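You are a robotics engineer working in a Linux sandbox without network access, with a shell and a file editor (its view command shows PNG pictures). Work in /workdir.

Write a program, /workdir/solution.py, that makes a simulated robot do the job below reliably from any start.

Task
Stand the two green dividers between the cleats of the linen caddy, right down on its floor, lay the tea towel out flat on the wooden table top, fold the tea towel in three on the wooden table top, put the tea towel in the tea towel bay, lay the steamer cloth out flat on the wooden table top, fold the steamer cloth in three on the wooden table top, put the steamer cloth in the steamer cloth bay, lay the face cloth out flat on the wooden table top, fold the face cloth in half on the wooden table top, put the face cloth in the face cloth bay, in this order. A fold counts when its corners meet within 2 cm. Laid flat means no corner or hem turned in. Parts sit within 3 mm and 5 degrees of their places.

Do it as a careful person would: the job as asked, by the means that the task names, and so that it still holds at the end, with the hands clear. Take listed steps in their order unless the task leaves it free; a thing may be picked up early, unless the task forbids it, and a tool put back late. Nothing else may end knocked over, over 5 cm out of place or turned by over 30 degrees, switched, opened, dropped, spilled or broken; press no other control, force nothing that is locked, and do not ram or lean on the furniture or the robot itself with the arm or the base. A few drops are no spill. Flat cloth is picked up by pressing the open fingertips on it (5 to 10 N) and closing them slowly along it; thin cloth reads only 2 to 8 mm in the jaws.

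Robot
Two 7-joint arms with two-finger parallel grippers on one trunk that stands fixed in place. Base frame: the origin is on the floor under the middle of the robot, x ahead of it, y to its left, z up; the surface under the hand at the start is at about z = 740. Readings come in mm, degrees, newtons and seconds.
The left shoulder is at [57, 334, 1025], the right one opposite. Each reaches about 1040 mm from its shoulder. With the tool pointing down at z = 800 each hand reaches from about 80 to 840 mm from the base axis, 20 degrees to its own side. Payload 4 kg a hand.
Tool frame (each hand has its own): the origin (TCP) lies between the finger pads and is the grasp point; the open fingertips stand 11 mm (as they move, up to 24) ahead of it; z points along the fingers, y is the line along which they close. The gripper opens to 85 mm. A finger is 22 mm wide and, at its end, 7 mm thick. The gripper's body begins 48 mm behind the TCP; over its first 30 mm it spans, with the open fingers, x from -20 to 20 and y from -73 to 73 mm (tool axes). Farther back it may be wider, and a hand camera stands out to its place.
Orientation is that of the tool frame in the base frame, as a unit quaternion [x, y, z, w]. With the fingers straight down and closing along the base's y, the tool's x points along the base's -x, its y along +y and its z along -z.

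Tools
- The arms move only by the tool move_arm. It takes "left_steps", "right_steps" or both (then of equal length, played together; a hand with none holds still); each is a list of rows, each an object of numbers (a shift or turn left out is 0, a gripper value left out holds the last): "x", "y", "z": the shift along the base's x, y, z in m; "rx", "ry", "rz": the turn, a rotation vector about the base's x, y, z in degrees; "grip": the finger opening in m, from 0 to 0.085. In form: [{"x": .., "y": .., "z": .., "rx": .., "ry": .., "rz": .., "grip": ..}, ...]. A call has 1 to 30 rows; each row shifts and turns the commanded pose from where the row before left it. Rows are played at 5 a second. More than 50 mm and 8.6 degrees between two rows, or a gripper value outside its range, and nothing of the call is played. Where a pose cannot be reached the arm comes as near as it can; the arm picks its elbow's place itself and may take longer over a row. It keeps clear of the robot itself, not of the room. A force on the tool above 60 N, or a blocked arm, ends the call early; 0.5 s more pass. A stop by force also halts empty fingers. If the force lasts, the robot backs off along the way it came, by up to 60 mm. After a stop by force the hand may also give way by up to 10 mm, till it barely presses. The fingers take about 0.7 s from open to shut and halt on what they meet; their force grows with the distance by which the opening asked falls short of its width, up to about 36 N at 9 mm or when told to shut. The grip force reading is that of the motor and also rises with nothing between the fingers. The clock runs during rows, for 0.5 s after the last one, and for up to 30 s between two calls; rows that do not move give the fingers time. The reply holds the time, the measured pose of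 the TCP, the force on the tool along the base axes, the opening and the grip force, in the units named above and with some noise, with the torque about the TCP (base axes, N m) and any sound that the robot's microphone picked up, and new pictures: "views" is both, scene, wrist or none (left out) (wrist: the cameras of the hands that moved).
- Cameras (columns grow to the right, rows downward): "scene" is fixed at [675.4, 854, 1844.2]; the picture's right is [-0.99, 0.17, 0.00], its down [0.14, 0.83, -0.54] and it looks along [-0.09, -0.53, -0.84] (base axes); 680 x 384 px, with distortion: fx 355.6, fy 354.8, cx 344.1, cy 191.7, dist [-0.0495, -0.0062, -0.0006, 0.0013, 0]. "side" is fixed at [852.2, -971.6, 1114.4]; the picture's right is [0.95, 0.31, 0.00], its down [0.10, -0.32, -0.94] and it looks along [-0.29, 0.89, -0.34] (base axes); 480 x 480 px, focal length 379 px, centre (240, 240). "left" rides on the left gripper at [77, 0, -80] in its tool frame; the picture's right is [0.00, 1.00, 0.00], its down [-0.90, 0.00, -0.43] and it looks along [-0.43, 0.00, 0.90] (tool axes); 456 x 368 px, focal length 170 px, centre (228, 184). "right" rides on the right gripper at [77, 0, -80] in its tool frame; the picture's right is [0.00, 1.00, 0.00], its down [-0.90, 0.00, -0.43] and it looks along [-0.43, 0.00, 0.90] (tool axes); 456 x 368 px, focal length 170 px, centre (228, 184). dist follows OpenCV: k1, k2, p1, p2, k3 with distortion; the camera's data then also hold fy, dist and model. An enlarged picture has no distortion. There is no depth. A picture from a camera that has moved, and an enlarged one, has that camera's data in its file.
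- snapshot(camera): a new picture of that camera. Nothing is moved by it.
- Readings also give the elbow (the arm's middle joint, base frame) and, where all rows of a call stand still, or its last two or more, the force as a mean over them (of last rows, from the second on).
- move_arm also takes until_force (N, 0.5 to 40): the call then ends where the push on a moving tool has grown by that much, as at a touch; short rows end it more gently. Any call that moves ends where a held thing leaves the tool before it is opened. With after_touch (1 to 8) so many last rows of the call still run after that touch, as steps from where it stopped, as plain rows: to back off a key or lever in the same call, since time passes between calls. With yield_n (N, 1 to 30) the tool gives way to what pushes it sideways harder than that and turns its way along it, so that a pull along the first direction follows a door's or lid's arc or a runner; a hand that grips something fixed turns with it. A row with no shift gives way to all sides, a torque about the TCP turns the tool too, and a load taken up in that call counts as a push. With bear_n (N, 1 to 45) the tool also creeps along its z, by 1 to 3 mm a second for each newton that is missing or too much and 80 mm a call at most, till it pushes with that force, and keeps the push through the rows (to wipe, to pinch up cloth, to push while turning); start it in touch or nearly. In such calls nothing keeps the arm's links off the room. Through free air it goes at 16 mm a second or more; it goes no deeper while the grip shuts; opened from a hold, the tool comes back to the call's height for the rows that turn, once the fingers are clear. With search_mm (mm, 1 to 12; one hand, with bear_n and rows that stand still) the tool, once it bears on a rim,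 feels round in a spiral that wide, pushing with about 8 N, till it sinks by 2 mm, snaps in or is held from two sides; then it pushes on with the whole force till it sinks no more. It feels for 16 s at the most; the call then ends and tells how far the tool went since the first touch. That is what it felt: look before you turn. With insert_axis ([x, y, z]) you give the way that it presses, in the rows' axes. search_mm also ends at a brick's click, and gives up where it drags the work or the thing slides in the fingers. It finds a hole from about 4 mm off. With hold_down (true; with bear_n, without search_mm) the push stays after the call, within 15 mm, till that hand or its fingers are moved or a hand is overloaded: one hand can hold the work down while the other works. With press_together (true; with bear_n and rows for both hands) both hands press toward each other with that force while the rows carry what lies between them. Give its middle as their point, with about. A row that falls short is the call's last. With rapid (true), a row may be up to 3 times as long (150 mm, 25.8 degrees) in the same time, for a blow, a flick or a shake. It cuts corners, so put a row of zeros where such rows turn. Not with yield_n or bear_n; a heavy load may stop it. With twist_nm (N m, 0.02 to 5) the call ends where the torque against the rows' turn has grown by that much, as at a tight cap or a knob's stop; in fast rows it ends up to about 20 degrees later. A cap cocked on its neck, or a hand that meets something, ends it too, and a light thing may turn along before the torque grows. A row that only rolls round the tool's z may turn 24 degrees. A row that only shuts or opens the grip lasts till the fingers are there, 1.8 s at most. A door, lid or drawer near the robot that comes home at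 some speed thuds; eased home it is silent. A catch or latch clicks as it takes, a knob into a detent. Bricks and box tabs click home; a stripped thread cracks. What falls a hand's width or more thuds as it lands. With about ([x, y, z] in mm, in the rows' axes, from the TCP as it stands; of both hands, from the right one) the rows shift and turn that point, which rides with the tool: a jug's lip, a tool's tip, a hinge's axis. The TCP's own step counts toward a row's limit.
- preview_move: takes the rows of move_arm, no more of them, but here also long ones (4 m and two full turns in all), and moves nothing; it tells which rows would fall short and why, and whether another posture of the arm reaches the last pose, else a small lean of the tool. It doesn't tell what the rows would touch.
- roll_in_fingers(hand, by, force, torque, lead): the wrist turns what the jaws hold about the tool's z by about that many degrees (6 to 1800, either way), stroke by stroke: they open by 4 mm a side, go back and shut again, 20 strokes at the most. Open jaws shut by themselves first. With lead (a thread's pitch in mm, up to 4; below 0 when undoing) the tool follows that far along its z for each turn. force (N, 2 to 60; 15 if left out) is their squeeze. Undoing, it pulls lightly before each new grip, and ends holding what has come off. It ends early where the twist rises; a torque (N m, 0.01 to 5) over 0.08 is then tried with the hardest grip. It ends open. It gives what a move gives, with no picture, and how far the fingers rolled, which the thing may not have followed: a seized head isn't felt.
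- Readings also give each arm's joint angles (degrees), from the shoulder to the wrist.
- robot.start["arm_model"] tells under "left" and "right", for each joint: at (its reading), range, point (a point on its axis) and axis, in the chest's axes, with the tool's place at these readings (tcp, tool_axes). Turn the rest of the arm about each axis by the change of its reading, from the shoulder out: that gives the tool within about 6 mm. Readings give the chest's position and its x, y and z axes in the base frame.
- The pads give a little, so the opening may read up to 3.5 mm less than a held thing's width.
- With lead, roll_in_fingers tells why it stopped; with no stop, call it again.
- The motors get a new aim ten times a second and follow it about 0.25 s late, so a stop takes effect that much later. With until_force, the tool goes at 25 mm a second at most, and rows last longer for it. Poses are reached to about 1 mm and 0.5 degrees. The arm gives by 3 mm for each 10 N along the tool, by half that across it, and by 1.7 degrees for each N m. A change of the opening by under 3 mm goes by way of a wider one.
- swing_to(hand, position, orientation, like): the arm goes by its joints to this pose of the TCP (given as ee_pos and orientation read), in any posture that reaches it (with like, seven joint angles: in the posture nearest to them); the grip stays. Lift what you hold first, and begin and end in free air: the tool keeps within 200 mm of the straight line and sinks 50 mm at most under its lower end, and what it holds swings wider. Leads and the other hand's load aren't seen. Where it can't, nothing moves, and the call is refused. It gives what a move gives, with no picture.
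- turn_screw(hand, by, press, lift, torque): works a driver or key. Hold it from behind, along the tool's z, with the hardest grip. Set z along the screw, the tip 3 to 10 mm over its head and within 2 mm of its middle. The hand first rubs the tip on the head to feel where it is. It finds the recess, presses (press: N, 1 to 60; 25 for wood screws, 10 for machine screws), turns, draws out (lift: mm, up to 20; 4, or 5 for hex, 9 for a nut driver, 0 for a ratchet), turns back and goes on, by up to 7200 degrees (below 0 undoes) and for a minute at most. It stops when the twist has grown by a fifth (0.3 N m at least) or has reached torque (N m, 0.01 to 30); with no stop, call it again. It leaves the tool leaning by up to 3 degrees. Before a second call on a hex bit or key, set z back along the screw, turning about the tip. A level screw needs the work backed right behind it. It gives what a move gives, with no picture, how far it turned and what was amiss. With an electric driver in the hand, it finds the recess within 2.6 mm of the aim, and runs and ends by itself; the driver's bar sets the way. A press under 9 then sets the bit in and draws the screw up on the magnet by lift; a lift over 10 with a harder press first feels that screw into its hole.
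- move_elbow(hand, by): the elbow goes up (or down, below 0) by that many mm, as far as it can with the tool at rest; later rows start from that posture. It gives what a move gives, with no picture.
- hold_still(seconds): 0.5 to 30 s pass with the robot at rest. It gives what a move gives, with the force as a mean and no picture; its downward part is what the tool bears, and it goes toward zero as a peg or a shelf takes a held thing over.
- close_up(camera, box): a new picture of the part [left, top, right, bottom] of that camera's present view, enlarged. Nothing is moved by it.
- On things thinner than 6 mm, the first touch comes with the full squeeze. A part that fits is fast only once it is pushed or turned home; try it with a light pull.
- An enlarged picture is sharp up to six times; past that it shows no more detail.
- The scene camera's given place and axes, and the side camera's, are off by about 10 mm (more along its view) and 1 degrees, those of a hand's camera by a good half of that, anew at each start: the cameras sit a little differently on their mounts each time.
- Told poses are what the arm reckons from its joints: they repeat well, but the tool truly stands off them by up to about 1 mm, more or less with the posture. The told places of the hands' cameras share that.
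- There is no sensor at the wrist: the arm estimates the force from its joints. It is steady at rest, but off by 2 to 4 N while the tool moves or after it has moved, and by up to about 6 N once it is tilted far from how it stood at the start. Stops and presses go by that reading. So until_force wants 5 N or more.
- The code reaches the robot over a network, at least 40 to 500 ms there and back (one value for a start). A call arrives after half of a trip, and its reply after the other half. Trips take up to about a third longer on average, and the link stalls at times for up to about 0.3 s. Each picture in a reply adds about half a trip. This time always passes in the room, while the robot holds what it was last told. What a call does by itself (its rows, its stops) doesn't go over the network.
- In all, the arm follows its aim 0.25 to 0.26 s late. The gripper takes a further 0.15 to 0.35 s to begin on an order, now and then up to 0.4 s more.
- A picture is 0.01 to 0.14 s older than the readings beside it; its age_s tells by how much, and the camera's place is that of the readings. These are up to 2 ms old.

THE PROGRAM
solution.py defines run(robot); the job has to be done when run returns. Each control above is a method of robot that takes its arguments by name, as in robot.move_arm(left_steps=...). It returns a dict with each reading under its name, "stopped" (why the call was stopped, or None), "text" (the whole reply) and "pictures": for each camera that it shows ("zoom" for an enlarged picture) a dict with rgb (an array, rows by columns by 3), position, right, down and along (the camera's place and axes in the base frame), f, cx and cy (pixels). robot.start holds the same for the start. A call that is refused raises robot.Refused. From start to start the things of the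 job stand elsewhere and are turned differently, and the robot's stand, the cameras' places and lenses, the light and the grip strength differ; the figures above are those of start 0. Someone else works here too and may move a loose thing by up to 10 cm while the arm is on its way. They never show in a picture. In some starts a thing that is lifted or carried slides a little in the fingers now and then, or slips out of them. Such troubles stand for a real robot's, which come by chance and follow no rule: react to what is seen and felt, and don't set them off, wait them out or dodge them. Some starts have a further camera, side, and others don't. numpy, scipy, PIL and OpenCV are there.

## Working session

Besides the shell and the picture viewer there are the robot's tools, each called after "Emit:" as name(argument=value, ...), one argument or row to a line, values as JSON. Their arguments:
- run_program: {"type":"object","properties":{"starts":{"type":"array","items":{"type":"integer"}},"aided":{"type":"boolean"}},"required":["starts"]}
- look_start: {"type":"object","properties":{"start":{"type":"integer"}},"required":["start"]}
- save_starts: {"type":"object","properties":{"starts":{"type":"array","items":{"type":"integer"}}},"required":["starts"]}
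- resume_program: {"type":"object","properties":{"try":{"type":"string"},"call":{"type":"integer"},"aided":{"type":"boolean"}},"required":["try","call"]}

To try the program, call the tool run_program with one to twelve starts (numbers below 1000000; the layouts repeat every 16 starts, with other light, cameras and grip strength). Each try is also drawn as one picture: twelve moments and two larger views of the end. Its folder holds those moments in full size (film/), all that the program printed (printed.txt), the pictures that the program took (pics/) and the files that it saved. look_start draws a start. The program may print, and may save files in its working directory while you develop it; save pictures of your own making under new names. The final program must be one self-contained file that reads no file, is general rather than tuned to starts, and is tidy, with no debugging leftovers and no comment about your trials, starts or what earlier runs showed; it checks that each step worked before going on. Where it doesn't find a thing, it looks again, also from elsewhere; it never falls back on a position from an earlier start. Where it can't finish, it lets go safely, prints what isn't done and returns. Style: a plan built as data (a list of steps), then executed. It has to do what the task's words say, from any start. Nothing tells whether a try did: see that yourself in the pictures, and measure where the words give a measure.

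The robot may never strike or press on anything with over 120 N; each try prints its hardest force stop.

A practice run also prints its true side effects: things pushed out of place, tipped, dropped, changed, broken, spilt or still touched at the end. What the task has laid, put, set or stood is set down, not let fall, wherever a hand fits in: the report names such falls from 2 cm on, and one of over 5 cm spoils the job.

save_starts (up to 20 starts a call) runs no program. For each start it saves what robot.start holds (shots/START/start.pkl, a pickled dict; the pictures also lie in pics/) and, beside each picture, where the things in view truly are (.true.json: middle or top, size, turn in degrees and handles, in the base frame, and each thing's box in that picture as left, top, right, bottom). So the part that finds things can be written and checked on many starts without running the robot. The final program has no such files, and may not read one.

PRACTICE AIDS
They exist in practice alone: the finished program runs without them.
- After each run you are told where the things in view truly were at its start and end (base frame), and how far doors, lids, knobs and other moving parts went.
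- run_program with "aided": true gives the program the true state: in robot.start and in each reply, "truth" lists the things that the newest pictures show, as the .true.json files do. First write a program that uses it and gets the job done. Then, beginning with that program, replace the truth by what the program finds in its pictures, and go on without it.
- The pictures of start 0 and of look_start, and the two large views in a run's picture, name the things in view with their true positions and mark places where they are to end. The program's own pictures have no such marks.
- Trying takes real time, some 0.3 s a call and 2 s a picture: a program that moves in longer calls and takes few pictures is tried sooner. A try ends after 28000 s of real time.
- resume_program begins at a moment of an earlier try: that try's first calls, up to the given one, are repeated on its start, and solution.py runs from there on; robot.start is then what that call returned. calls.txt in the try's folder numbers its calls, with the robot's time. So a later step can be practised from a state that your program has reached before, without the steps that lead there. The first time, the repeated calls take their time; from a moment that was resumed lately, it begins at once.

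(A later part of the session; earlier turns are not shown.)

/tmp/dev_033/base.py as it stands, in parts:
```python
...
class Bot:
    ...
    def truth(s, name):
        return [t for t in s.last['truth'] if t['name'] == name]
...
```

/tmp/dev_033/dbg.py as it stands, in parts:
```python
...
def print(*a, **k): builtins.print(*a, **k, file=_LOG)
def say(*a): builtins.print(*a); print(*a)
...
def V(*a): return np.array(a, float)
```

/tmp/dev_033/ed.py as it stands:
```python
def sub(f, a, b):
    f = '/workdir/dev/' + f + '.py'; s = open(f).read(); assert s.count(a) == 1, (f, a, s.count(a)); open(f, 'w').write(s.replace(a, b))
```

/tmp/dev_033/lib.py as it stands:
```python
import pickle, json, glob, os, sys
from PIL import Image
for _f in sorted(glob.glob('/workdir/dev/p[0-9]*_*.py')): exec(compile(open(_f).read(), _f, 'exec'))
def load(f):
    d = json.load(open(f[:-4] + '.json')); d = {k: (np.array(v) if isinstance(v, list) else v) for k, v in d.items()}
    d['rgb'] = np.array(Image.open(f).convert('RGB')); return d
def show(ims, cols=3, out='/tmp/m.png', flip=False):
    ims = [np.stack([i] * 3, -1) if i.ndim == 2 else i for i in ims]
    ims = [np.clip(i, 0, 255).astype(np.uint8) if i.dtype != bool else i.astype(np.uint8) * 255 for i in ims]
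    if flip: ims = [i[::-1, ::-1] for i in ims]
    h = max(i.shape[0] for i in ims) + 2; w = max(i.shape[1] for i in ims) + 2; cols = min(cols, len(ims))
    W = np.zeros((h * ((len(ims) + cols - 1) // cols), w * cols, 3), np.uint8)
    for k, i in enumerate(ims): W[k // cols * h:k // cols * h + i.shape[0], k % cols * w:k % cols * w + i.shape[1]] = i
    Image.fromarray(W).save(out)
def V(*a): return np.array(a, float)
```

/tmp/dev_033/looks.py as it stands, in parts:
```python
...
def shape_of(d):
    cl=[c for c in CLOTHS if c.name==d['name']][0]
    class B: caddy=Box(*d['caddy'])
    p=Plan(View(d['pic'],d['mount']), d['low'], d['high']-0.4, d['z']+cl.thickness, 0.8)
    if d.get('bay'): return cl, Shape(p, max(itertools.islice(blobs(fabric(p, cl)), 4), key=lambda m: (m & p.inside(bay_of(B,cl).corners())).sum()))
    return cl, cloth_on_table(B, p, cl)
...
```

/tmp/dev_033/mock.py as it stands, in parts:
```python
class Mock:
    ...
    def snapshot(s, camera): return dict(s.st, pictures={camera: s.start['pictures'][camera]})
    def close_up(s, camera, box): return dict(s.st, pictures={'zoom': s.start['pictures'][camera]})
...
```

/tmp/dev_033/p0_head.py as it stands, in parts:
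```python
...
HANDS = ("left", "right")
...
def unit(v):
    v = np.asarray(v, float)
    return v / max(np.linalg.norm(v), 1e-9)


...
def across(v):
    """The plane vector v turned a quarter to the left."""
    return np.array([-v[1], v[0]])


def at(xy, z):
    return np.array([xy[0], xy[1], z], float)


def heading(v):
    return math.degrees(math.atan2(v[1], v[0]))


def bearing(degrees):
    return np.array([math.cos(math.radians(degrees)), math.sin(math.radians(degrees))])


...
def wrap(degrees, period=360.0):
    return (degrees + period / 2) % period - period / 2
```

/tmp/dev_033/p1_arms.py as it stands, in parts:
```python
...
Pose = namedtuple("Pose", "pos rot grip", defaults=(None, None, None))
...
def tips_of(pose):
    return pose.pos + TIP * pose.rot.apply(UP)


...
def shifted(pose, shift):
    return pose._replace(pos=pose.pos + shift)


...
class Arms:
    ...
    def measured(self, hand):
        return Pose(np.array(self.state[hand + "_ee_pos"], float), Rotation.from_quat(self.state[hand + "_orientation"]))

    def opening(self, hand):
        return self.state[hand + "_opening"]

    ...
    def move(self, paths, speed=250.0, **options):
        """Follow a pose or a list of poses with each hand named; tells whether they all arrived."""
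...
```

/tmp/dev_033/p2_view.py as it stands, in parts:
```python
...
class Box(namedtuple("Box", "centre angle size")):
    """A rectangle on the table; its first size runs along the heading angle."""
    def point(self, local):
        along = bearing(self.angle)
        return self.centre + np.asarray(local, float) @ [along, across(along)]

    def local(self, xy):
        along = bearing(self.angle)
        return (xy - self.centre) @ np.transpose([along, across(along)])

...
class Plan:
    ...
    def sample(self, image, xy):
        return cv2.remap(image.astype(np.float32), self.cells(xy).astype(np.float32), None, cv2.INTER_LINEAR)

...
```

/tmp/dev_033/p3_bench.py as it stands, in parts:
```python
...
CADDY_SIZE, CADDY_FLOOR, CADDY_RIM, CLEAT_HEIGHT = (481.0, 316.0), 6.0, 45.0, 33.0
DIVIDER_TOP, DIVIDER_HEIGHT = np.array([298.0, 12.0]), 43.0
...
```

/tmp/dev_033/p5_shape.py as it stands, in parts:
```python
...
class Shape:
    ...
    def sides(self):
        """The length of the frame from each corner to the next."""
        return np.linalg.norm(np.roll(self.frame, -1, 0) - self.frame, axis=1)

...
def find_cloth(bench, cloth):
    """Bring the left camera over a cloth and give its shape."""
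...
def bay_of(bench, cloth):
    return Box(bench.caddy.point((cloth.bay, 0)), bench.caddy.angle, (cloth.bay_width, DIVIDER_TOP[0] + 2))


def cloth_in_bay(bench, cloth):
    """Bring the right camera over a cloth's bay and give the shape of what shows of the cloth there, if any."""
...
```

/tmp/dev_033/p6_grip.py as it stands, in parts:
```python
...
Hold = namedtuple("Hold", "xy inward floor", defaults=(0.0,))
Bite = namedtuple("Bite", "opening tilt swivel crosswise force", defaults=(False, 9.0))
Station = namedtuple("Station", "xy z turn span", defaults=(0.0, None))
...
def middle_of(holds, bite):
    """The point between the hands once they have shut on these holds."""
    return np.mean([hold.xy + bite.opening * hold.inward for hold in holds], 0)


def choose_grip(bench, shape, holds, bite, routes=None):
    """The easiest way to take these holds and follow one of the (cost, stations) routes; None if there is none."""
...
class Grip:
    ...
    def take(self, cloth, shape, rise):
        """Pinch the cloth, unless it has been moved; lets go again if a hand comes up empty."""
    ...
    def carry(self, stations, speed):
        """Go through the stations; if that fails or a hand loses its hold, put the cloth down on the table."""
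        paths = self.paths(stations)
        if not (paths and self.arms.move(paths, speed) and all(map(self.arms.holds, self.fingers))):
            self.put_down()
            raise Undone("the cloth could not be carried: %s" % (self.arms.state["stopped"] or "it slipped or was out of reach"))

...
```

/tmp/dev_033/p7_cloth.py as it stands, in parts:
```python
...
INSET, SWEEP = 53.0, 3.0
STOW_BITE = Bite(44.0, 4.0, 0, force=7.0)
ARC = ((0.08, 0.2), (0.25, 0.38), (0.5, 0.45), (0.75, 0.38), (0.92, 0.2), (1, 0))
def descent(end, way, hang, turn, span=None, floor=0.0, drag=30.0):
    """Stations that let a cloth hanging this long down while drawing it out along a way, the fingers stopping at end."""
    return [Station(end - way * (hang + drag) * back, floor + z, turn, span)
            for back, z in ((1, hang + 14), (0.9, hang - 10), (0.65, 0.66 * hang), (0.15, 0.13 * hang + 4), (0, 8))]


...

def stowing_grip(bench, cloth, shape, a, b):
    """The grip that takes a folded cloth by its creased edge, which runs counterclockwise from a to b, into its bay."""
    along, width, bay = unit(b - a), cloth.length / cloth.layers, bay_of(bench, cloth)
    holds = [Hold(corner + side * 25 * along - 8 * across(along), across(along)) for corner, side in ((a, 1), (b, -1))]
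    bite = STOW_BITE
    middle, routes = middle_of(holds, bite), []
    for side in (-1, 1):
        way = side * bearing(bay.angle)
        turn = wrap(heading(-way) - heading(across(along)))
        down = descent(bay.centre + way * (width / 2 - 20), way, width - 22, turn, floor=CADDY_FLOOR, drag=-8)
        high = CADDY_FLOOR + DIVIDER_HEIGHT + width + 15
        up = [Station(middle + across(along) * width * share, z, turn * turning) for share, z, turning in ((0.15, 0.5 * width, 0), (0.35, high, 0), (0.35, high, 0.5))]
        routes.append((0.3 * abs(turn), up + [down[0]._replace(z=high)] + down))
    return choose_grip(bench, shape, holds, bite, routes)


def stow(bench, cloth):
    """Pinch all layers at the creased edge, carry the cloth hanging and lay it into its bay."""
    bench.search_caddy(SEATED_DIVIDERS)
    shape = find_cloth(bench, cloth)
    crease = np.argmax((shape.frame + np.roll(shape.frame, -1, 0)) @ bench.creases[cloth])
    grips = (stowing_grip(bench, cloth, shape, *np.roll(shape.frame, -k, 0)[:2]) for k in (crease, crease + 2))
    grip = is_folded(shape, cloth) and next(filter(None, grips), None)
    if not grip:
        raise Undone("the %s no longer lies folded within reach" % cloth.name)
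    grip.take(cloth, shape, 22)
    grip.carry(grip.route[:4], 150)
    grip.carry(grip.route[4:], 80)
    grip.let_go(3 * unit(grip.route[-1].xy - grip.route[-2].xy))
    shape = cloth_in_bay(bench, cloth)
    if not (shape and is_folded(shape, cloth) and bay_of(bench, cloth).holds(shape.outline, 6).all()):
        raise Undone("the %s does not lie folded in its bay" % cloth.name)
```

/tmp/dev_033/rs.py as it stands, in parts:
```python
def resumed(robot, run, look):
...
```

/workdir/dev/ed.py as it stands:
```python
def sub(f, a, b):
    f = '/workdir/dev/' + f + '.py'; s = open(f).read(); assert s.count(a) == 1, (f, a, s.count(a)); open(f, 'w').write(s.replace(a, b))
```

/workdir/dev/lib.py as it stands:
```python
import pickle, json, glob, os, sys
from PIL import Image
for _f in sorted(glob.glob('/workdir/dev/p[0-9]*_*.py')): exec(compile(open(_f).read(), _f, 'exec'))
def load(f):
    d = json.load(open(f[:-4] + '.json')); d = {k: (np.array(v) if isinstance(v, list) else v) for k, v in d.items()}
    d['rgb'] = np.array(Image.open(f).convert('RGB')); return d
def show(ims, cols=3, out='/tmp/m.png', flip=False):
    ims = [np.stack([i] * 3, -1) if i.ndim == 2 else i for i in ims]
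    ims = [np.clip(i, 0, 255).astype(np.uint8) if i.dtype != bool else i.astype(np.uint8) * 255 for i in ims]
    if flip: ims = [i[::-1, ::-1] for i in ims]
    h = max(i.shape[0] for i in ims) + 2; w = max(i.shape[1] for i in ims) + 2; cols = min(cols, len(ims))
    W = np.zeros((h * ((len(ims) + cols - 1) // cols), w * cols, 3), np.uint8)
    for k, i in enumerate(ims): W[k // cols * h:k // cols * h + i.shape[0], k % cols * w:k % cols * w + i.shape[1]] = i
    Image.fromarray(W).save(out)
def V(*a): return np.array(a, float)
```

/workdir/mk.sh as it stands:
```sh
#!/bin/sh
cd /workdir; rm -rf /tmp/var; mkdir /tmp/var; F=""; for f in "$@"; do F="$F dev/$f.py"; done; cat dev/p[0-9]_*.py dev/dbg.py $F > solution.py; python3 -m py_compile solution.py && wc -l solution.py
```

View /tmp/m.png

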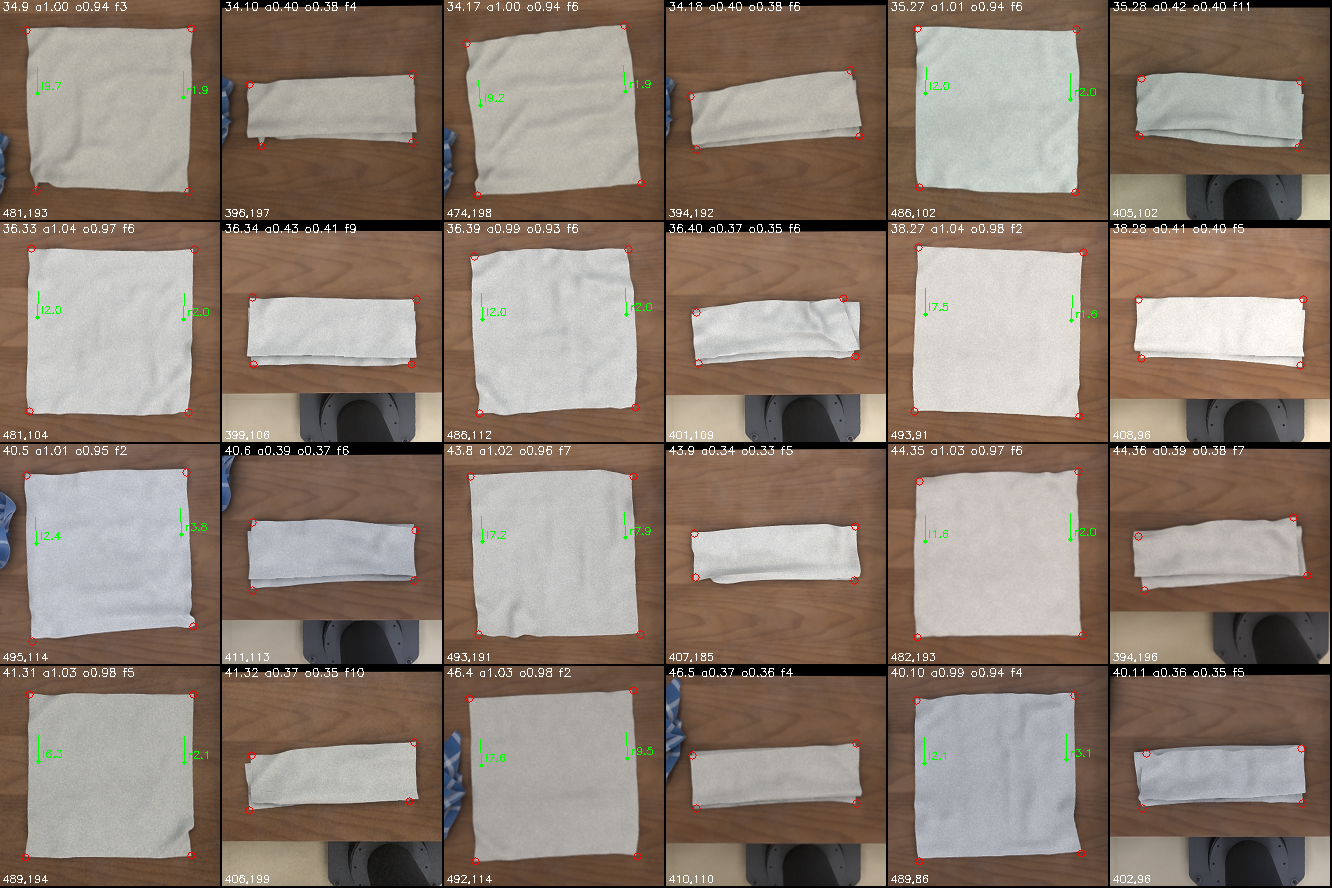

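```bash
cd /workdir; cat > dev/foldstat.py <<'E'
exec(open('/workdir/dev/looks.py').read().split("if __name__")[0])
rows=[]
for run in sys.argv[1:]:
  for f in sorted(glob.glob('/workdir/runs/%s_start*/looks.pkl'%run)):
    D=pickle.load(open(f,'rb')); k=f.split('start')[1].split('/')[0]
    for i,d in enumerate(D[:-1]):
        if d.get('op')=='fold' and d['acts'] and D[i+1]['step']=='fold' and D[i+1]['truth']['lies_open']<0.7:
            e=D[i+1]; way=np.mean([a[2] for a in d['acts'][0][0]],0); c0=np.array(d['truth']['own_corners'])[:,:2]; c1=np.array(e['truth']['own_corners'])[:,:2]
            o=np.argsort(c0@way); side=across(way); far=sorted(o[2:],key=lambda j:c0[j]@side); near=sorted(o[:2],key=lambda j:c0[j]@side)
            cl,s0=shape_of(d); _,s1=shape_of(e); L=(c0[far]-c0[near])@way
            fr=s1.frame; q=np.argsort(fr@way); ff=fr[sorted(q[2:],key=lambda j:fr[j]@side)]; fn=fr[sorted(q[:2],key=lambda j:fr[j]@side)]
            r=lambda v:'%4d %4d'%tuple(np.round(v))
            rows.append((cl.name[:3],'%s.%-2d L %s | bottom hem moved %s | hem-hem %s | outline beyond bottom hem %s | behind top hem %s | sideways %s'%(k,i,r(L),r((c1[far]-c0[far])@way),r((c1[far]-c1[near])@way),r((ff-c1[far])@way),r((c1[near]-fn)@way),r((c1[near]-c0[near]-c1[far]+c0[far])@side))))
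for r in sorted(rows): print(*r)
E
python3 dev/foldstat.py 033
```

```text
fac 35.6  L  239  244 | bottom hem moved -104 -105 | hem-hem   11   12 | outline beyond bottom hem  108  112 | behind top hem    7    4 | sideways    0   -7
fac 38.8  L  247  246 | bottom hem moved -126 -119 | hem-hem    5   10 | outline beyond bottom hem  120  116 | behind top hem    3    3 | sideways    0    1
fac 40.24 L  241  246 | bottom hem moved -124 -118 | hem-hem    4    5 | outline beyond bottom hem  118  113 | behind top hem    8    7 | sideways    2    1
fac 41.13 L  247  244 | bottom hem moved -105 -118 | hem-hem   13   12 | outline beyond bottom hem  109  115 | behind top hem    4    3 | sideways    3    1
fac 43.20 L  241  245 | bottom hem moved  -98 -106 | hem-hem   12   13 | outline beyond bottom hem  111  111 | behind top hem    4    3 | sideways   -4   -6
fac 44.10 L  230  249 | bottom hem moved -108 -115 | hem-hem   10    3 | outline beyond bottom hem  110  120 | behind top hem    8    4 | sideways   -7    5
fac 46.20 L  245  246 | bottom hem moved -113 -130 | hem-hem    7    7 | outline beyond bottom hem  113  121 | behind top hem    3    4 | sideways    4   -2
ste 34.17 L  237  246 | bottom hem moved    9    7 | hem-hem   82  102 | outline beyond bottom hem   -1   -1 | behind top hem    4    4 | sideways   -4   -1
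ste 34.24 L  240  250 | bottom hem moved   10    0 | hem-hem   98   94 | outline beyond bottom hem    0   -3 | behind top hem    2   -1 | sideways   -4    2
ste 34.9  L  248  253 | bottom hem moved   17    8 | hem-hem   96  104 | outline beyond bottom hem  -14    1 | behind top hem    3   -1 | sideways   -3   -4
ste 35.27 L  245  252 | bottom hem moved    2   10 | hem-hem   89  101 | outline beyond bottom hem   -1    7 | behind top hem   13   -2 | sideways    7    4
ste 36.33 L  252  252 | bottom hem moved    9    8 | hem-hem  103  100 | outline beyond bottom hem    2    3 | behind top hem    0   -1 | sideways   -1    1
ste 36.39 L  242  244 | bottom hem moved    9    7 | hem-hem   79   91 | outline beyond bottom hem    1   -2 | behind top hem    9   -1 | sideways   -2  -15
ste 38.27 L  254  253 | bottom hem moved    3    7 | hem-hem   92  103 | outline beyond bottom hem   -5    1 | behind top hem    2    1 | sideways   -6    2
ste 40.10 L  248  244 | bottom hem moved    5   10 | hem-hem   85   85 | outline beyond bottom hem   -6   -3 | behind top hem    6    6 | sideways    9    8
ste 40.5  L  256  238 | bottom hem moved    5   13 | hem-hem  105   77 | outline beyond bottom hem   -2   -3 | behind top hem    2    9 | sideways    4    7
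ste 41.31 L  252  249 | bottom hem moved   11   -1 | hem-hem   85   92 | outline beyond bottom hem   -3   -2 | behind top hem    2    1 | sideways   -3    5
ste 43.8  L  245  244 | bottom hem moved   -3    4 | hem-hem   68   84 | outline beyond bottom hem    8   -1 | behind top hem    2    6 | sideways    3    4
ste 44.35 L  241  254 | bottom hem moved   15   -5 | hem-hem   83   90 | outline beyond bottom hem    2    2 | behind top hem    9    0 | sideways  -12  -14
ste 46.4  L  252  256 | bottom hem moved    1    2 | hem-hem   82   93 | outline beyond bottom hem    1   -6 | behind top hem    7   -1 | sideways   -4   -1
tea 33.15 L  382  376 | bottom hem moved   -6   -7 | hem-hem  135  113 | outline beyond bottom hem    1    5 | behind top hem    2    7 | sideways   12    8
tea 35.16 L  379  373 | bottom hem moved    5    7 | hem-hem  133  123 | outline beyond bottom hem   -5   -5 | behind top hem    7   10 | sideways    2    8
tea 36.20 L  385  376 | bottom hem moved    7   10 | hem-hem  118  118 | outline beyond bottom hem    8    1 | behind top hem    6    8 | sideways    2   -5
tea 36.9  L  385  382 | bottom hem moved   -8    2 | hem-hem  117  113 | outline beyond bottom hem    6    8 | behind top hem    6   12 | sideways    6    8
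tea 38.19 L  386  378 | bottom hem moved    0   -3 | hem-hem  120  117 | outline beyond bottom hem    7    9 | behind top hem    4    8 | sideways    0  -10
tea 40.33 L  381  383 | bottom hem moved   -6   -8 | hem-hem  117  116 | outline beyond bottom hem    1   -4 | behind top hem   10   12 | sideways   -3   -6
tea 41.23 L  381  381 | bottom hem moved    6    3 | hem-hem  117  116 | outline beyond bottom hem    3    8 | behind top hem    7    9 | sideways    5    1
tea 42.19 L  374  383 | bottom hem moved    5    2 | hem-hem  120  120 | outline beyond bottom hem   -4    2 | behind top hem    8    7 | sideways    5    6
tea 44.24 L  385  385 | bottom hem moved    4   -4 | hem-hem  125  121 | outline beyond bottom hem    2    3 | behind top hem    0    3 | sideways   -1   -1
```

```bash
cd /workdir; python3 - <<'E'
import pickle
for r,i in (('033_start46',6),('033_start35',8),('033_start36',11),('033_start43',10),('033_start38',10)):
    D=pickle.load(open('runs/%s/looks.pkl'%r,'rb')); n=D[i]['n']; print(r,i,n,D[i-2]['n'],[l.strip() for l in open('runs/%s/calls.txt'%r) if l.startswith('%d '%n)], __import__('os').path.exists('runs/%s/pics/000_side.png'%r))
E
cat > /tmp/e.py <<'E'
exec(open('/workdir/dev/ed.py').read())
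src=open('/workdir/dev/p7_cloth.py').read()
a=src.index('def stowing_grip'); b=src.index('def stow(')
new='''def stowing_grip(bench, cloth, shape, a, b):
    """The grip that takes a folded cloth by the long edge that runs counterclockwise from a to b into its bay."""
    along, width, bay = unit(b - a), cloth.length / cloth.layers, bay_of(bench, cloth)
    holds = [Hold(corner + side * STOW['inset'] * along - STOW['out'] * across(along), across(along)) for corner, side in ((a, 1), (b, -1))]
    bite = Bite(STOW['opening'], STOW['tilt'], 0, force=STOW['force'])
    middle, routes = middle_of(holds, bite), []
    flap = bite.opening - STOW['out']
    hang = width - flap
    for side in (-1, 1):
        way = side * bearing(bay.angle)
        turn = wrap(heading(-way) - heading(across(along)))
        end = bay.centre + way * (width / 2 - flap + STOW['shift'])
        down = descent(end, way, hang + 12, turn, floor=CADDY_FLOOR, drag=STOW['drag'])
        high = CADDY_FLOOR + DIVIDER_HEIGHT + width + 15
        up = [Station(middle + across(along) * width * share, z, turn * turning) for share, z, turning in ((0.15, 0.5 * width, 0), (0.35, high, 0), (0.35, high, 0.5))]
        routes.append((0.3 * abs(turn), up + [down[0]._replace(z=high)] + down))
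    return choose_grip(bench, shape, holds, bite, routes)


'''
open('/workdir/dev/p7_cloth.py','w').write(src[:a]+new+src[b:])
sub('p7_cloth',"STOW_BITE = Bite(44.0, 4.0, 0, force=7.0)","STOW = dict(inset=25, out=8, opening=44.0, tilt=4.0, force=7.0, shift=0, drag=0)")
E
python3 /tmp/e.py
cat > dev/x11.py <<'E'
def stow_test(b, cloth, edge=2, ease=20, pics=True):
    robot = b.robot; shots = []
    def note(tag, grip=None):
        for h in HANDS:
            if grip and pics:
                shots.append(robot.close_up(camera=h, box=[78, 110, 378, 352])['pictures']['zoom']['rgb'])
        robot.snapshot(camera='scene')
        c = np.array(robot.truth[cloth.name][0]['own_corners']).astype(int)
        say(tag, str(c.tolist()).replace(' ', ''), grip and [(np.round(tips_of(b.arms.measured(h))).astype(int).tolist(), b.arms.opening(h)) for h in HANDS] or '')
    shape = find_cloth(b, cloth); note('before')
    crease = np.argmax((shape.frame + np.roll(shape.frame, -1, 0)) @ V(-1, 0))
    grip = stowing_grip(b, cloth, shape, *np.roll(shape.frame, -crease - edge, 0)[:2])
    grip.take(cloth, shape, 22); note('pinched', grip)
    grip.carry(grip.route[:4], 150); note('hanging', grip)
    grip.carry(grip.route[4:7], 80); note('half', grip)
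    grip.carry(grip.route[7:], 80); note('down', grip)
    way = unit(grip.route[-1].xy - grip.route[-2].xy); now = dict(b.arms.aim)
    b.arms.move({h: [Pose(grip=12.0), Pose(), Pose(), shifted(p, at(ease * way, 3))] for h, p in now.items()}, 60); note('eased', grip)
    b.arms.move({h: shifted(p, at(ease * way, 70)) for h, p in now.items()}, 120)
    s = cloth_in_bay(b, cloth); note('end'); say(np.round(s.sides))
    if pics: cv2.imwrite('/tmp/m.png', np.vstack([np.hstack([cv2.resize(i, (300, 242)) for i in shots[k::2]]) for k in (0, 1)])[..., ::-1])
E
cat > dev/x12.py <<'E'
@guarded
def run(robot):
    b, cloth = resumed(robot, '033/46', 6)
    stow_test(b, cloth, 2)
E
./mk.sh r2 rs x11 x12
```

```text
033_start46 6 147 128 ['147 259.0 s close_up'] True
033_start35 8 220 201 ['220 378.7 s close_up'] True
033_start36 11 240 221 ['240 429.2 s close_up'] True
033_start43 10 209 191 ['209 348.9 s close_up'] True
033_start38 10 209 191 ['209 372.9 s close_up'] True
1707 solution.py
```

Emit:
resume_program(
  try="033_start46",
  call=145,
  aided=true,
)

```text
start 46: the program ran to its end; ended at 297 s after 35 calls; force stops 0; side effects: none; picture: runs/035_start46/film.png
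truly, at the start (base frame, mm): caddy divider middle [515.0, -4.0, 761.0], turned -176.0 degrees; caddy divider middle [586.0, -50.0, 761.0], turned 0.0 degrees; tea towel middle [423.0, 342.0, 756.0], its own corners [[369.0, 454.0, 755.0], [334.0, 393.0, 742.0], [563.0, 266.0, 742.0], [434.0, 321.0, 775.0]], 24% lying open; wooden table top top [651.0, 150.0, 740.0], turned -90.0 degrees; tea towel bay top [434.0, -260.0, 746.0], turned -90.0 degrees; steamer cloth middle [668.0, 436.0, 753.0], its own corners [[638.0, 492.0, 741.0], [665.0, 386.0, 741.0], [679.0, 342.0, 741.0], [723.0, 536.0, 741.0]], 28% lying open; steamer cloth bay top [588.0, -260.0, 746.0], turned -90.0 degrees; face cloth middle [781.0, 214.0, 759.0], its own corners [[692.0, 258.0, 743.0], [736.0, 168.0, 744.0], [908.0, 144.0, 743.0], [787.0, 315.0, 744.0]], 38% lying open; face cloth bay top [738.0, -260.0, 746.0], turned -90.0 degrees; linen caddy middle [584.0, -260.0, 762.0], turned -90.0 degrees
truly, at the end (base frame, mm): caddy divider middle [517.0, -257.0, 767.0], turned -90.0 degrees; caddy divider middle [647.0, -256.0, 767.0], turned 90.0 degrees; tea towel middle [423.0, 342.0, 756.0], its own corners [[369.0, 454.0, 755.0], [334.0, 393.0, 742.0], [563.0, 266.0, 742.0], [434.0, 320.0, 773.0]], 24% lying open; wooden table top top [651.0, 150.0, 740.0], turned -90.0 degrees; tea towel bay top [428.0, -257.0, 746.0], turned -90.0 degrees; steamer cloth middle [577.0, -259.0, 750.0], its own corners [[612.0, -131.0, 764.0], [550.0, -135.0, 748.0], [527.0, -380.0, 749.0], [622.0, -380.0, 747.0]], 34% lying open; steamer cloth bay top [582.0, -257.0, 746.0], turned -90.0 degrees; face cloth middle [572.0, 656.0, 751.0], its own corners [[617.0, 619.0, 743.0], [493.0, 641.0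, 743.0], [434.0, 603.0, 743.0], [623.0, 599.0, 743.0]], 48% lying open; face cloth bay top [732.0, -256.0, 746.0], turned -90.0 degrees; linen caddy middle [578.0, -257.0, 762.0], turned -90.0 degrees; orange t-shirt middle [455.0, -644.0, 777.0], its own corners (two of the hem, then the upper outer ends) [[385.0, -646.0, 747.0], [446.0, -647.0, 746.0], [485.0, -741.0, 746.0], [398.0, -566.0, 751.0]], the middle of its top edge [540.0, -643.0, 748.0], 19% lying open; washing basket middle [553.0, -655.0, 777.0], turned -90.0 degrees; orange t-shirt middle [657.0, -663.0, 778.0], its own corners (two of the hem, then the upper outer ends) [[641.0, -706.0, 746.0], [644.0, -640.0, 746.0], [640.0, -573.0, 746.0], [696.0, -721.0, 746.0]], the middle of its top edge [661.0, -626.0, 793.0], 18% lying open
before [[442,241,749],[360,235,746],[368,-13,742],[461,-13,741]] 
pinched [[412,237,777],[354,235,746],[365,-12,742],[426,-13,750]] [([412, 216, 750], 3.9), ([422, 6, 750], 4.8)]
hanging [[527,-129,914],[535,-130,823],[525,-380,821],[531,-381,886]] [([528, -150, 886], 3.9), ([528, -362, 886], 4.8)]
half [[548,-130,813],[544,-135,747],[523,-379,747],[551,-380,786]] [([549, -150, 786], 3.9), ([549, -362, 786], 4.8)]
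down [[586,-129,780],[552,-133,748],[526,-378,748],[589,-381,755]] [([588, -151, 754], 3.9), ([587, -362, 754], 4.8)]
eased [[612,-133,766],[551,-134,748],[527,-380,750],[612,-380,757]] [([607, -151, 757], 12.0), ([607, -362, 757], 11.5)]
end [[612,-131,764],[550,-135,748],[527,-380,749],[622,-380,747]] 
[ 93. 260.  85. 254.]
```

View /tmp/m.png

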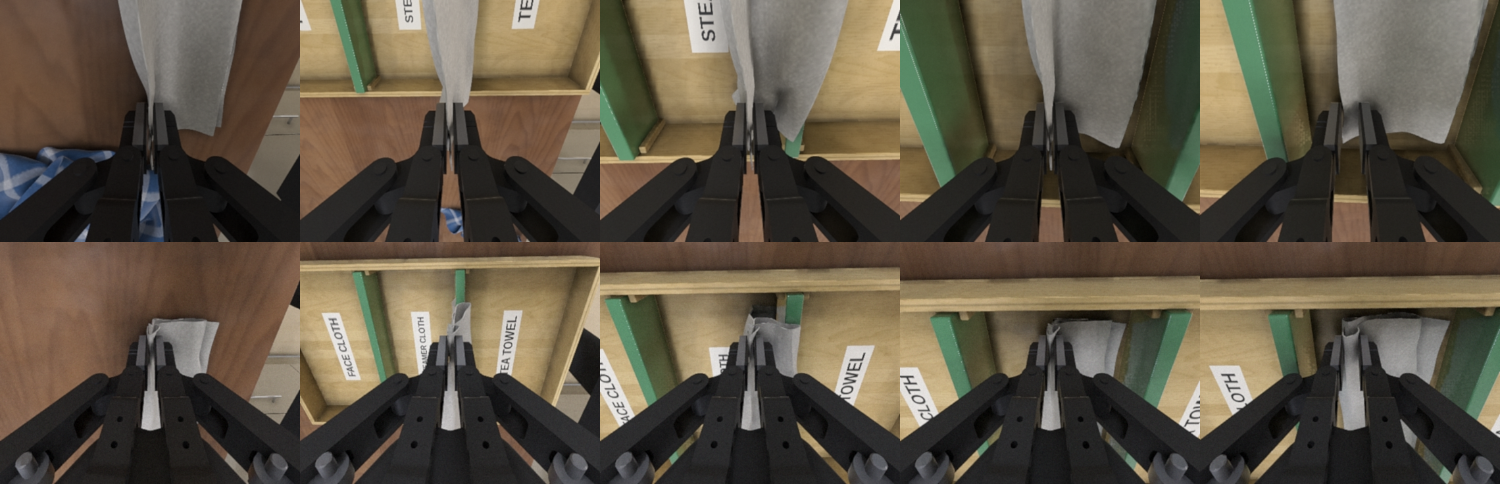

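```bash
cd /workdir; cat > /tmp/e.py <<'E'
exec(open('/workdir/dev/ed.py').read())
src=open('/workdir/dev/p7_cloth.py').read()
a=src.index('def stowing_grip'); b=src.index('def stow(')
new='''def stowing_grip(bench, cloth, shape, a, b, width):
    """The grip that takes a folded cloth by its edge from a to b and draws it over a wall into its bay, so that all layers trail."""
    along, bay = unit(b - a), bay_of(bench, cloth)
    holds = [Hold(corner + side * STOW['inset'] * along - STOW['out'] * across(along), across(along)) for corner, side in ((a, 1), (b, -1))]
    bite = Bite(STOW['opening'], STOW['tilt'], 0, force=STOW['force'])
    middle, hang, routes = middle_of(holds, bite), width - STOW['flap'], []
    top = CADDY_FLOOR + DIVIDER_HEIGHT
    for side in (-1, 1):
        way = side * bearing(bay.angle)
        turn, wall = wrap(heading(-way) - heading(across(along))), bay.centre - way * cloth.bay_width / 2
        up = [Station(middle + across(along) * hang * share, z, turn * turning)
              for share, z, turning in ((0.15, 0.6 * hang, 0), (0.45, top + hang + 30, 0), (0.45, top + hang + 30, 0.5))]
        down = [Station(wall + way * run, z, turn) for run, z in ((-26, top + hang + 30), (-26, top + hang - 20), (0.45 * hang, top + 0.5 * hang),
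                                                                  (0.9 * hang, CADDY_FLOOR + 0.35 * hang), ((cloth.bay_width - width) / 2 + hang, CADDY_FLOOR + 9))]
        routes.append((0.3 * abs(turn), up + down))
    return choose_grip(bench, shape, holds, bite, routes)


'''
open('/workdir/dev/p7_cloth.py','w').write(src[:a]+new+src[b:])
sub('p7_cloth',"shift=0, drag=0)","flap=28)")
sub('x11',"-crease - edge, 0)[:2])","-crease - edge, 0)[:2], shape.sides.min())")
sub('x11',"grip.route[4:7], 80","grip.route[4:6], 80")
sub('x11',"grip.route[7:], 80","grip.route[6:], 80")
sub('x11',"note('eased', grip)","note('eased', grip)\n    if press: b.arms.move({h: [Pose()] * 8 for h in HANDS}, bear_n=press); note('pressed', grip)")
sub('x11',"pics=True","pics=True, press=6")
sub('x11',"ease=20","ease=16")
E
python3 /tmp/e.py; ./mk.sh r2 rs x11 x12
```

```text
1707 solution.py
```

Emit:
resume_program(
  try="033_start46",
  call=145,
  aided=true,
)

```text
start 46: the program ran to its end; ended at 295 s after 39 calls; force stops 0; side effects: none; picture: runs/036_start46/film.png
truly, at the start (base frame, mm): caddy divider middle [515.0, -4.0, 761.0], turned -176.0 degrees; caddy divider middle [586.0, -50.0, 761.0], turned 0.0 degrees; tea towel middle [423.0, 342.0, 756.0], its own corners [[369.0, 454.0, 755.0], [334.0, 393.0, 742.0], [563.0, 266.0, 742.0], [434.0, 321.0, 775.0]], 24% lying open; wooden table top top [651.0, 150.0, 740.0], turned -90.0 degrees; tea towel bay top [434.0, -260.0, 746.0], turned -90.0 degrees; steamer cloth middle [668.0, 436.0, 753.0], its own corners [[638.0, 492.0, 741.0], [665.0, 386.0, 741.0], [679.0, 342.0, 741.0], [723.0, 536.0, 741.0]], 28% lying open; steamer cloth bay top [588.0, -260.0, 746.0], turned -90.0 degrees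; face cloth middle [781.0, 214.0, 759.0], its own corners [[692.0, 258.0, 743.0], [736.0, 168.0, 744.0], [908.0, 144.0, 743.0], [787.0, 315.0, 744.0]], 38% lying open; face cloth bay top [738.0, -260.0, 746.0], turned -90.0 degrees; linen caddy middle [584.0, -260.0, 762.0], turned -90.0 degrees
truly, at the end (base frame, mm): caddy divider middle [517.0, -257.0, 767.0], turned -90.0 degrees; caddy divider middle [647.0, -256.0, 767.0], turned 90.0 degrees; tea towel middle [423.0, 342.0, 756.0], its own corners [[369.0, 454.0, 755.0], [334.0, 393.0, 742.0], [563.0, 266.0, 742.0], [434.0, 320.0, 773.0]], 24% lying open; wooden table top top [651.0, 150.0, 740.0], turned -90.0 degrees; tea towel bay top [428.0, -257.0, 746.0], turned -90.0 degrees; steamer cloth middle [580.0, -258.0, 749.0], its own corners [[618.0, -131.0, 759.0], [536.0, -130.0, 751.0], [527.0, -380.0, 748.0], [625.0, -380.0, 750.0]], 36% lying open; steamer cloth bay top [582.0, -257.0, 746.0], turned -90.0 degrees; face cloth middle [572.0, 656.0, 751.0], its own corners [[617.0, 619.0, 743.0], [493.0, 641.0, 743.0], [434.0, 603.0, 743.0], [623.0, 599.0, 743.0]], 48% lying open; face cloth bay top [732.0, -256.0, 746.0], turned -90.0 degrees; linen caddy middle [578.0, -257.0, 762.0], turned -90.0 degrees; orange t-shirt middle [455.0, -644.0, 777.0], its own corners (two of the hem, then the upper outer ends) [[385.0, -646.0, 747.0], [446.0, -647.0, 746.0], [485.0, -741.0, 746.0], [398.0, -566.0, 751.0]], the middle of its top edge [540.0, -643.0, 748.0], 19% lying open; washing basket middle [553.0, -655.0, 777.0], turned -90.0 degrees; orange t-shirt middle [657.0, -663.0, 778.0], its own corners (two of the hem, then the upper outer ends) [[641.0, -706.0, 746.0], [644.0, -640.0, 746.0], [640.0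, -573.0, 746.0], [696.0, -721.0, 746.0]], the middle of its top edge [661.0, -626.0, 793.0], 18% lying open
before [[442,241,749],[360,235,746],[368,-13,742],[461,-13,741]] 
pinched [[412,237,777],[356,237,745],[360,-15,742],[426,-13,748]] [([412, 216, 750], 3.1), ([422, 6, 750], 4.5)]
hanging [[495,-130,902],[503,-133,812],[495,-385,811],[498,-382,874]] [([497, -151, 875], 3.1), ([496, -363, 876], 4.5)]
half [[547,-130,844],[500,-127,790],[492,-382,786],[551,-380,816]] [([549, -150, 817], 3.1), ([548, -361, 817], 4.5)]
down [[594,-129,782],[538,-127,751],[532,-384,749],[598,-381,753]] [([596, -151, 756], 3.1), ([596, -362, 755], 4.5)]
eased [[616,-133,769],[537,-129,751],[527,-380,748],[617,-382,759]] [([612, -150, 760], 12.0), ([612, -362, 757], 11.5)]
pressed [[618,-133,757],[537,-130,751],[528,-380,748],[619,-381,747]] [([613, -152, 749], 12.3), ([613, -362, 748], 12.0)]
end [[618,-131,759],[536,-130,751],[527,-380,748],[625,-380,750]] 
[ 94. 256.  88. 258.]
```

View /tmp/m.png

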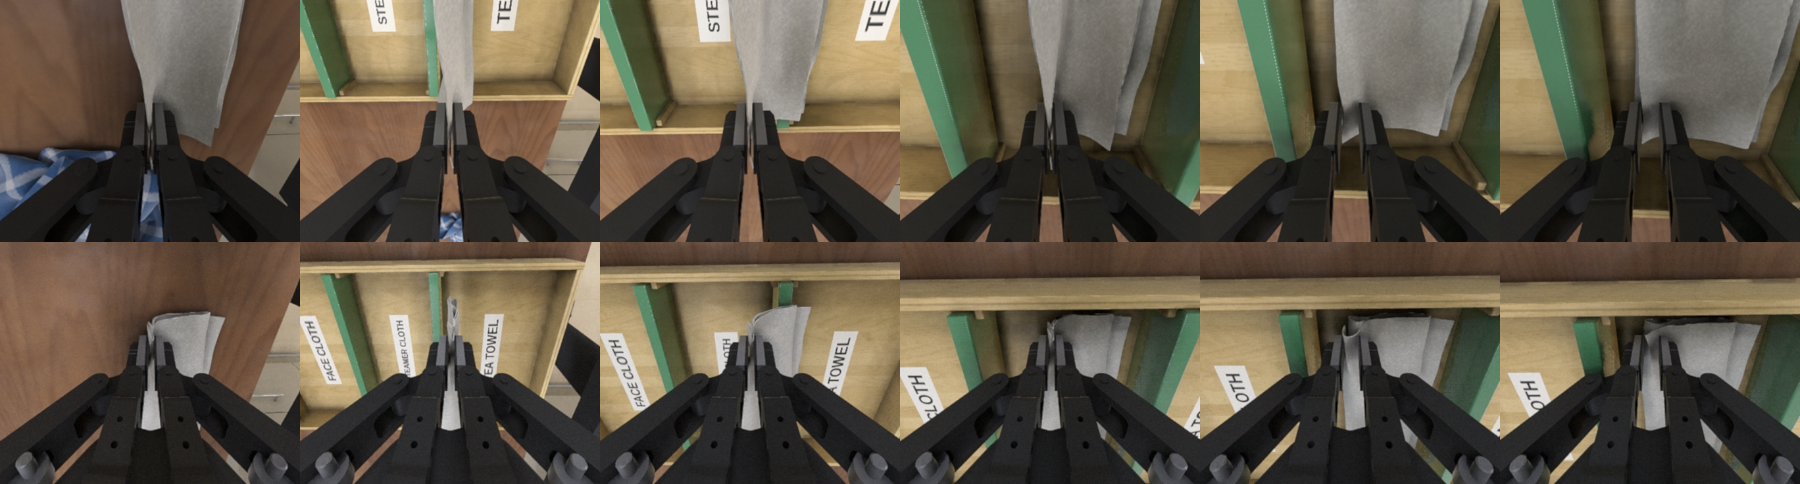

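```bash
cd /workdir; cat > /tmp/a.py <<'E'
exec(open('/workdir/dev/looks.py').read().split("if __name__")[0])
ims=[]
for k,i in ((34,10),(34,18),(34,25),(35,28),(36,34),(36,40),(38,28),(40,6),(40,11),(41,32),(43,9),(44,36),(46,5),(33,16),(38,20),(40,34)):
    d=pickle.load(open('/workdir/runs/033_start%d/looks.pkl'%k,'rb'))[i]; cl,s=shape_of(d)
    fr=s.frame; j=np.argmax(s.sides); ang=heading(fr[(j+1)%4]-fr[j]); ang=wrap(ang-90,180)
    box=Box(fr.mean(0),ang,(1,1)); u=np.arange(75,-75,-0.8); v=np.arange(145,-145,-0.8)
    g=np.stack(np.meshgrid(u,v,indexing='ij'),-1); im=s.plan.sample(s.plan.rgb,box.point(g))
    m=np.median(im[60:130,100:260]); im=np.clip((im/m-1)*(330 if 'ste' in cl.name else 120)+170,0,255).astype(np.uint8).copy()
    for q in d['truth']['own_corners']:
        l=box.local(V(*q[:2])); cv2.circle(im,(int((145-l[1])/0.8),int((75-l[0])/0.8)),4,(255,0,0))
    cv2.line(im,(3,42),(3,42+int(cl.length/3/0.8)),(0,255,0),2); cv2.putText(im,'%d.%d'%(k,i),(8,12),0,0.4,(255,255,0)); ims.append(im)
show(ims,4)
E
python3 /tmp/a.py
```

```text
(no output)
```

View /tmp/m.png

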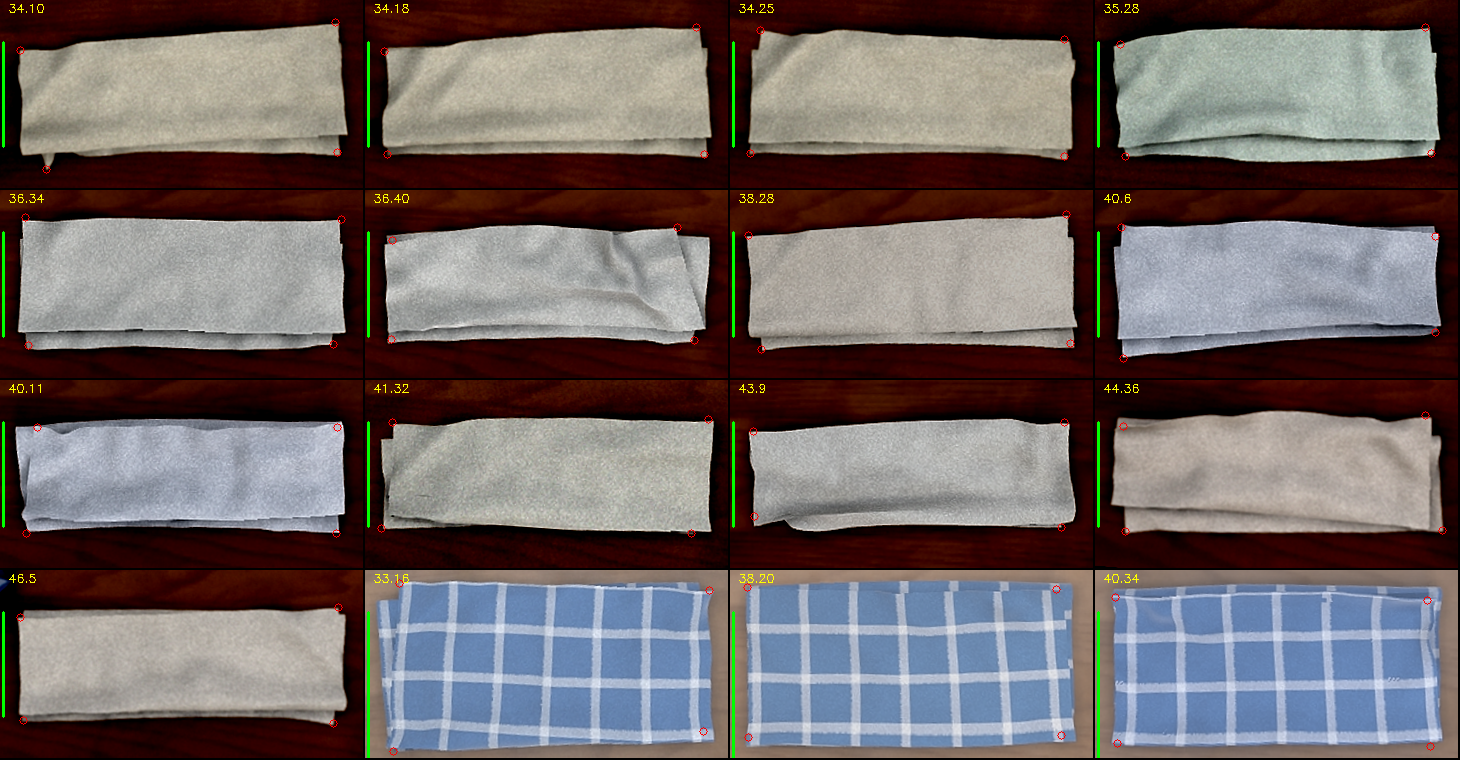

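```bash
cd /workdir; S=215 H=190 python3 dev/looks.py 7 033/41:1-10 033/46:8-18 033/34:28-34; for k in 41 46 34; do grep -E "^(LOOK|OPEN|NOTE|TROUBLE)" runs/033_start$k/log.txt | awk '/^LOOK/{f=($4=="face"); if(f)printf "\n%s:",$2; next} f&&/^OPEN/{printf " %s",$3$4} f&&/^NOTE/{printf " %s",$3$4$5$6} f&&/^TROUBLE/{printf " %s", ($2=="Undone"?"SLIP":"MISS")}' | tr '\n' ';' | cut -c1-520; echo; done
```

```text
;0: [3.9] [(3.9,35)];1: [0.0] MISS;2: [0.0] MISS;3: [4.5] [(4.5,36)];4: [4.5,4.8] [(3.3,36),(4.8,24)] SLIP;5: [0.0] MISS;6: [0.0] MISS;7: [3.9] MISS;8: [4.5] [(4.5,36)];9: [1.2,4.5] MISS;10: [2.4,4.8] MISS;11: [6.0,4.8] [(3.6,36),(4.8,36)];12:;13: [3.9,6.3] [(3.9,36),(3.9,36)];14:;15: [6.3,4.8] [(4.8,35),(4.8,36)];16:

;0: [8.7] [(3.6,24)];8: [3.1] [(3.1,24)] SLIP;9: [5.6] [(3.9,24)];10: [3.9] [(3.6,23)] SLIP;11: [3.9] MISS;12: [2.5] [(2.5,22)] SLIP;13: [8.4] [(7.3,13)];14: [6.7,8.1] [(3.9,24),(5.9,18)];15: [5.6,5.9] [(3.1,24),(4.8,24)] SLIP;16: [6.4] [(5.3,24)];17: [0.0,5.9] MISS;18: [6.4,6.7] [(4.5,24),(4.8,24)];19:;20: [8.4,7.3] [(4.5,24),(3.9,24)];21:;22: [6.7,8.1] [(5.6,18),(5.3,24)];23:

;0: [11.1] [(10.0,21)];28: [0.0] MISS;29: [1.9] [(1.9,21)] SLIP;30: [6.8] [(2.7,22)] SLIP;31: [7.6] [(4.3,22)];32: [3.5] MISS;33: [5.9] MISS;34: [6.5] [(4.1,21)];35: [7.3,10.8] [(5.1,22),(10.0,21)];36: [6.8,4.9] [(5.1,22),(4.9,22)];37: [4.9] [(4.9,20)]
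```

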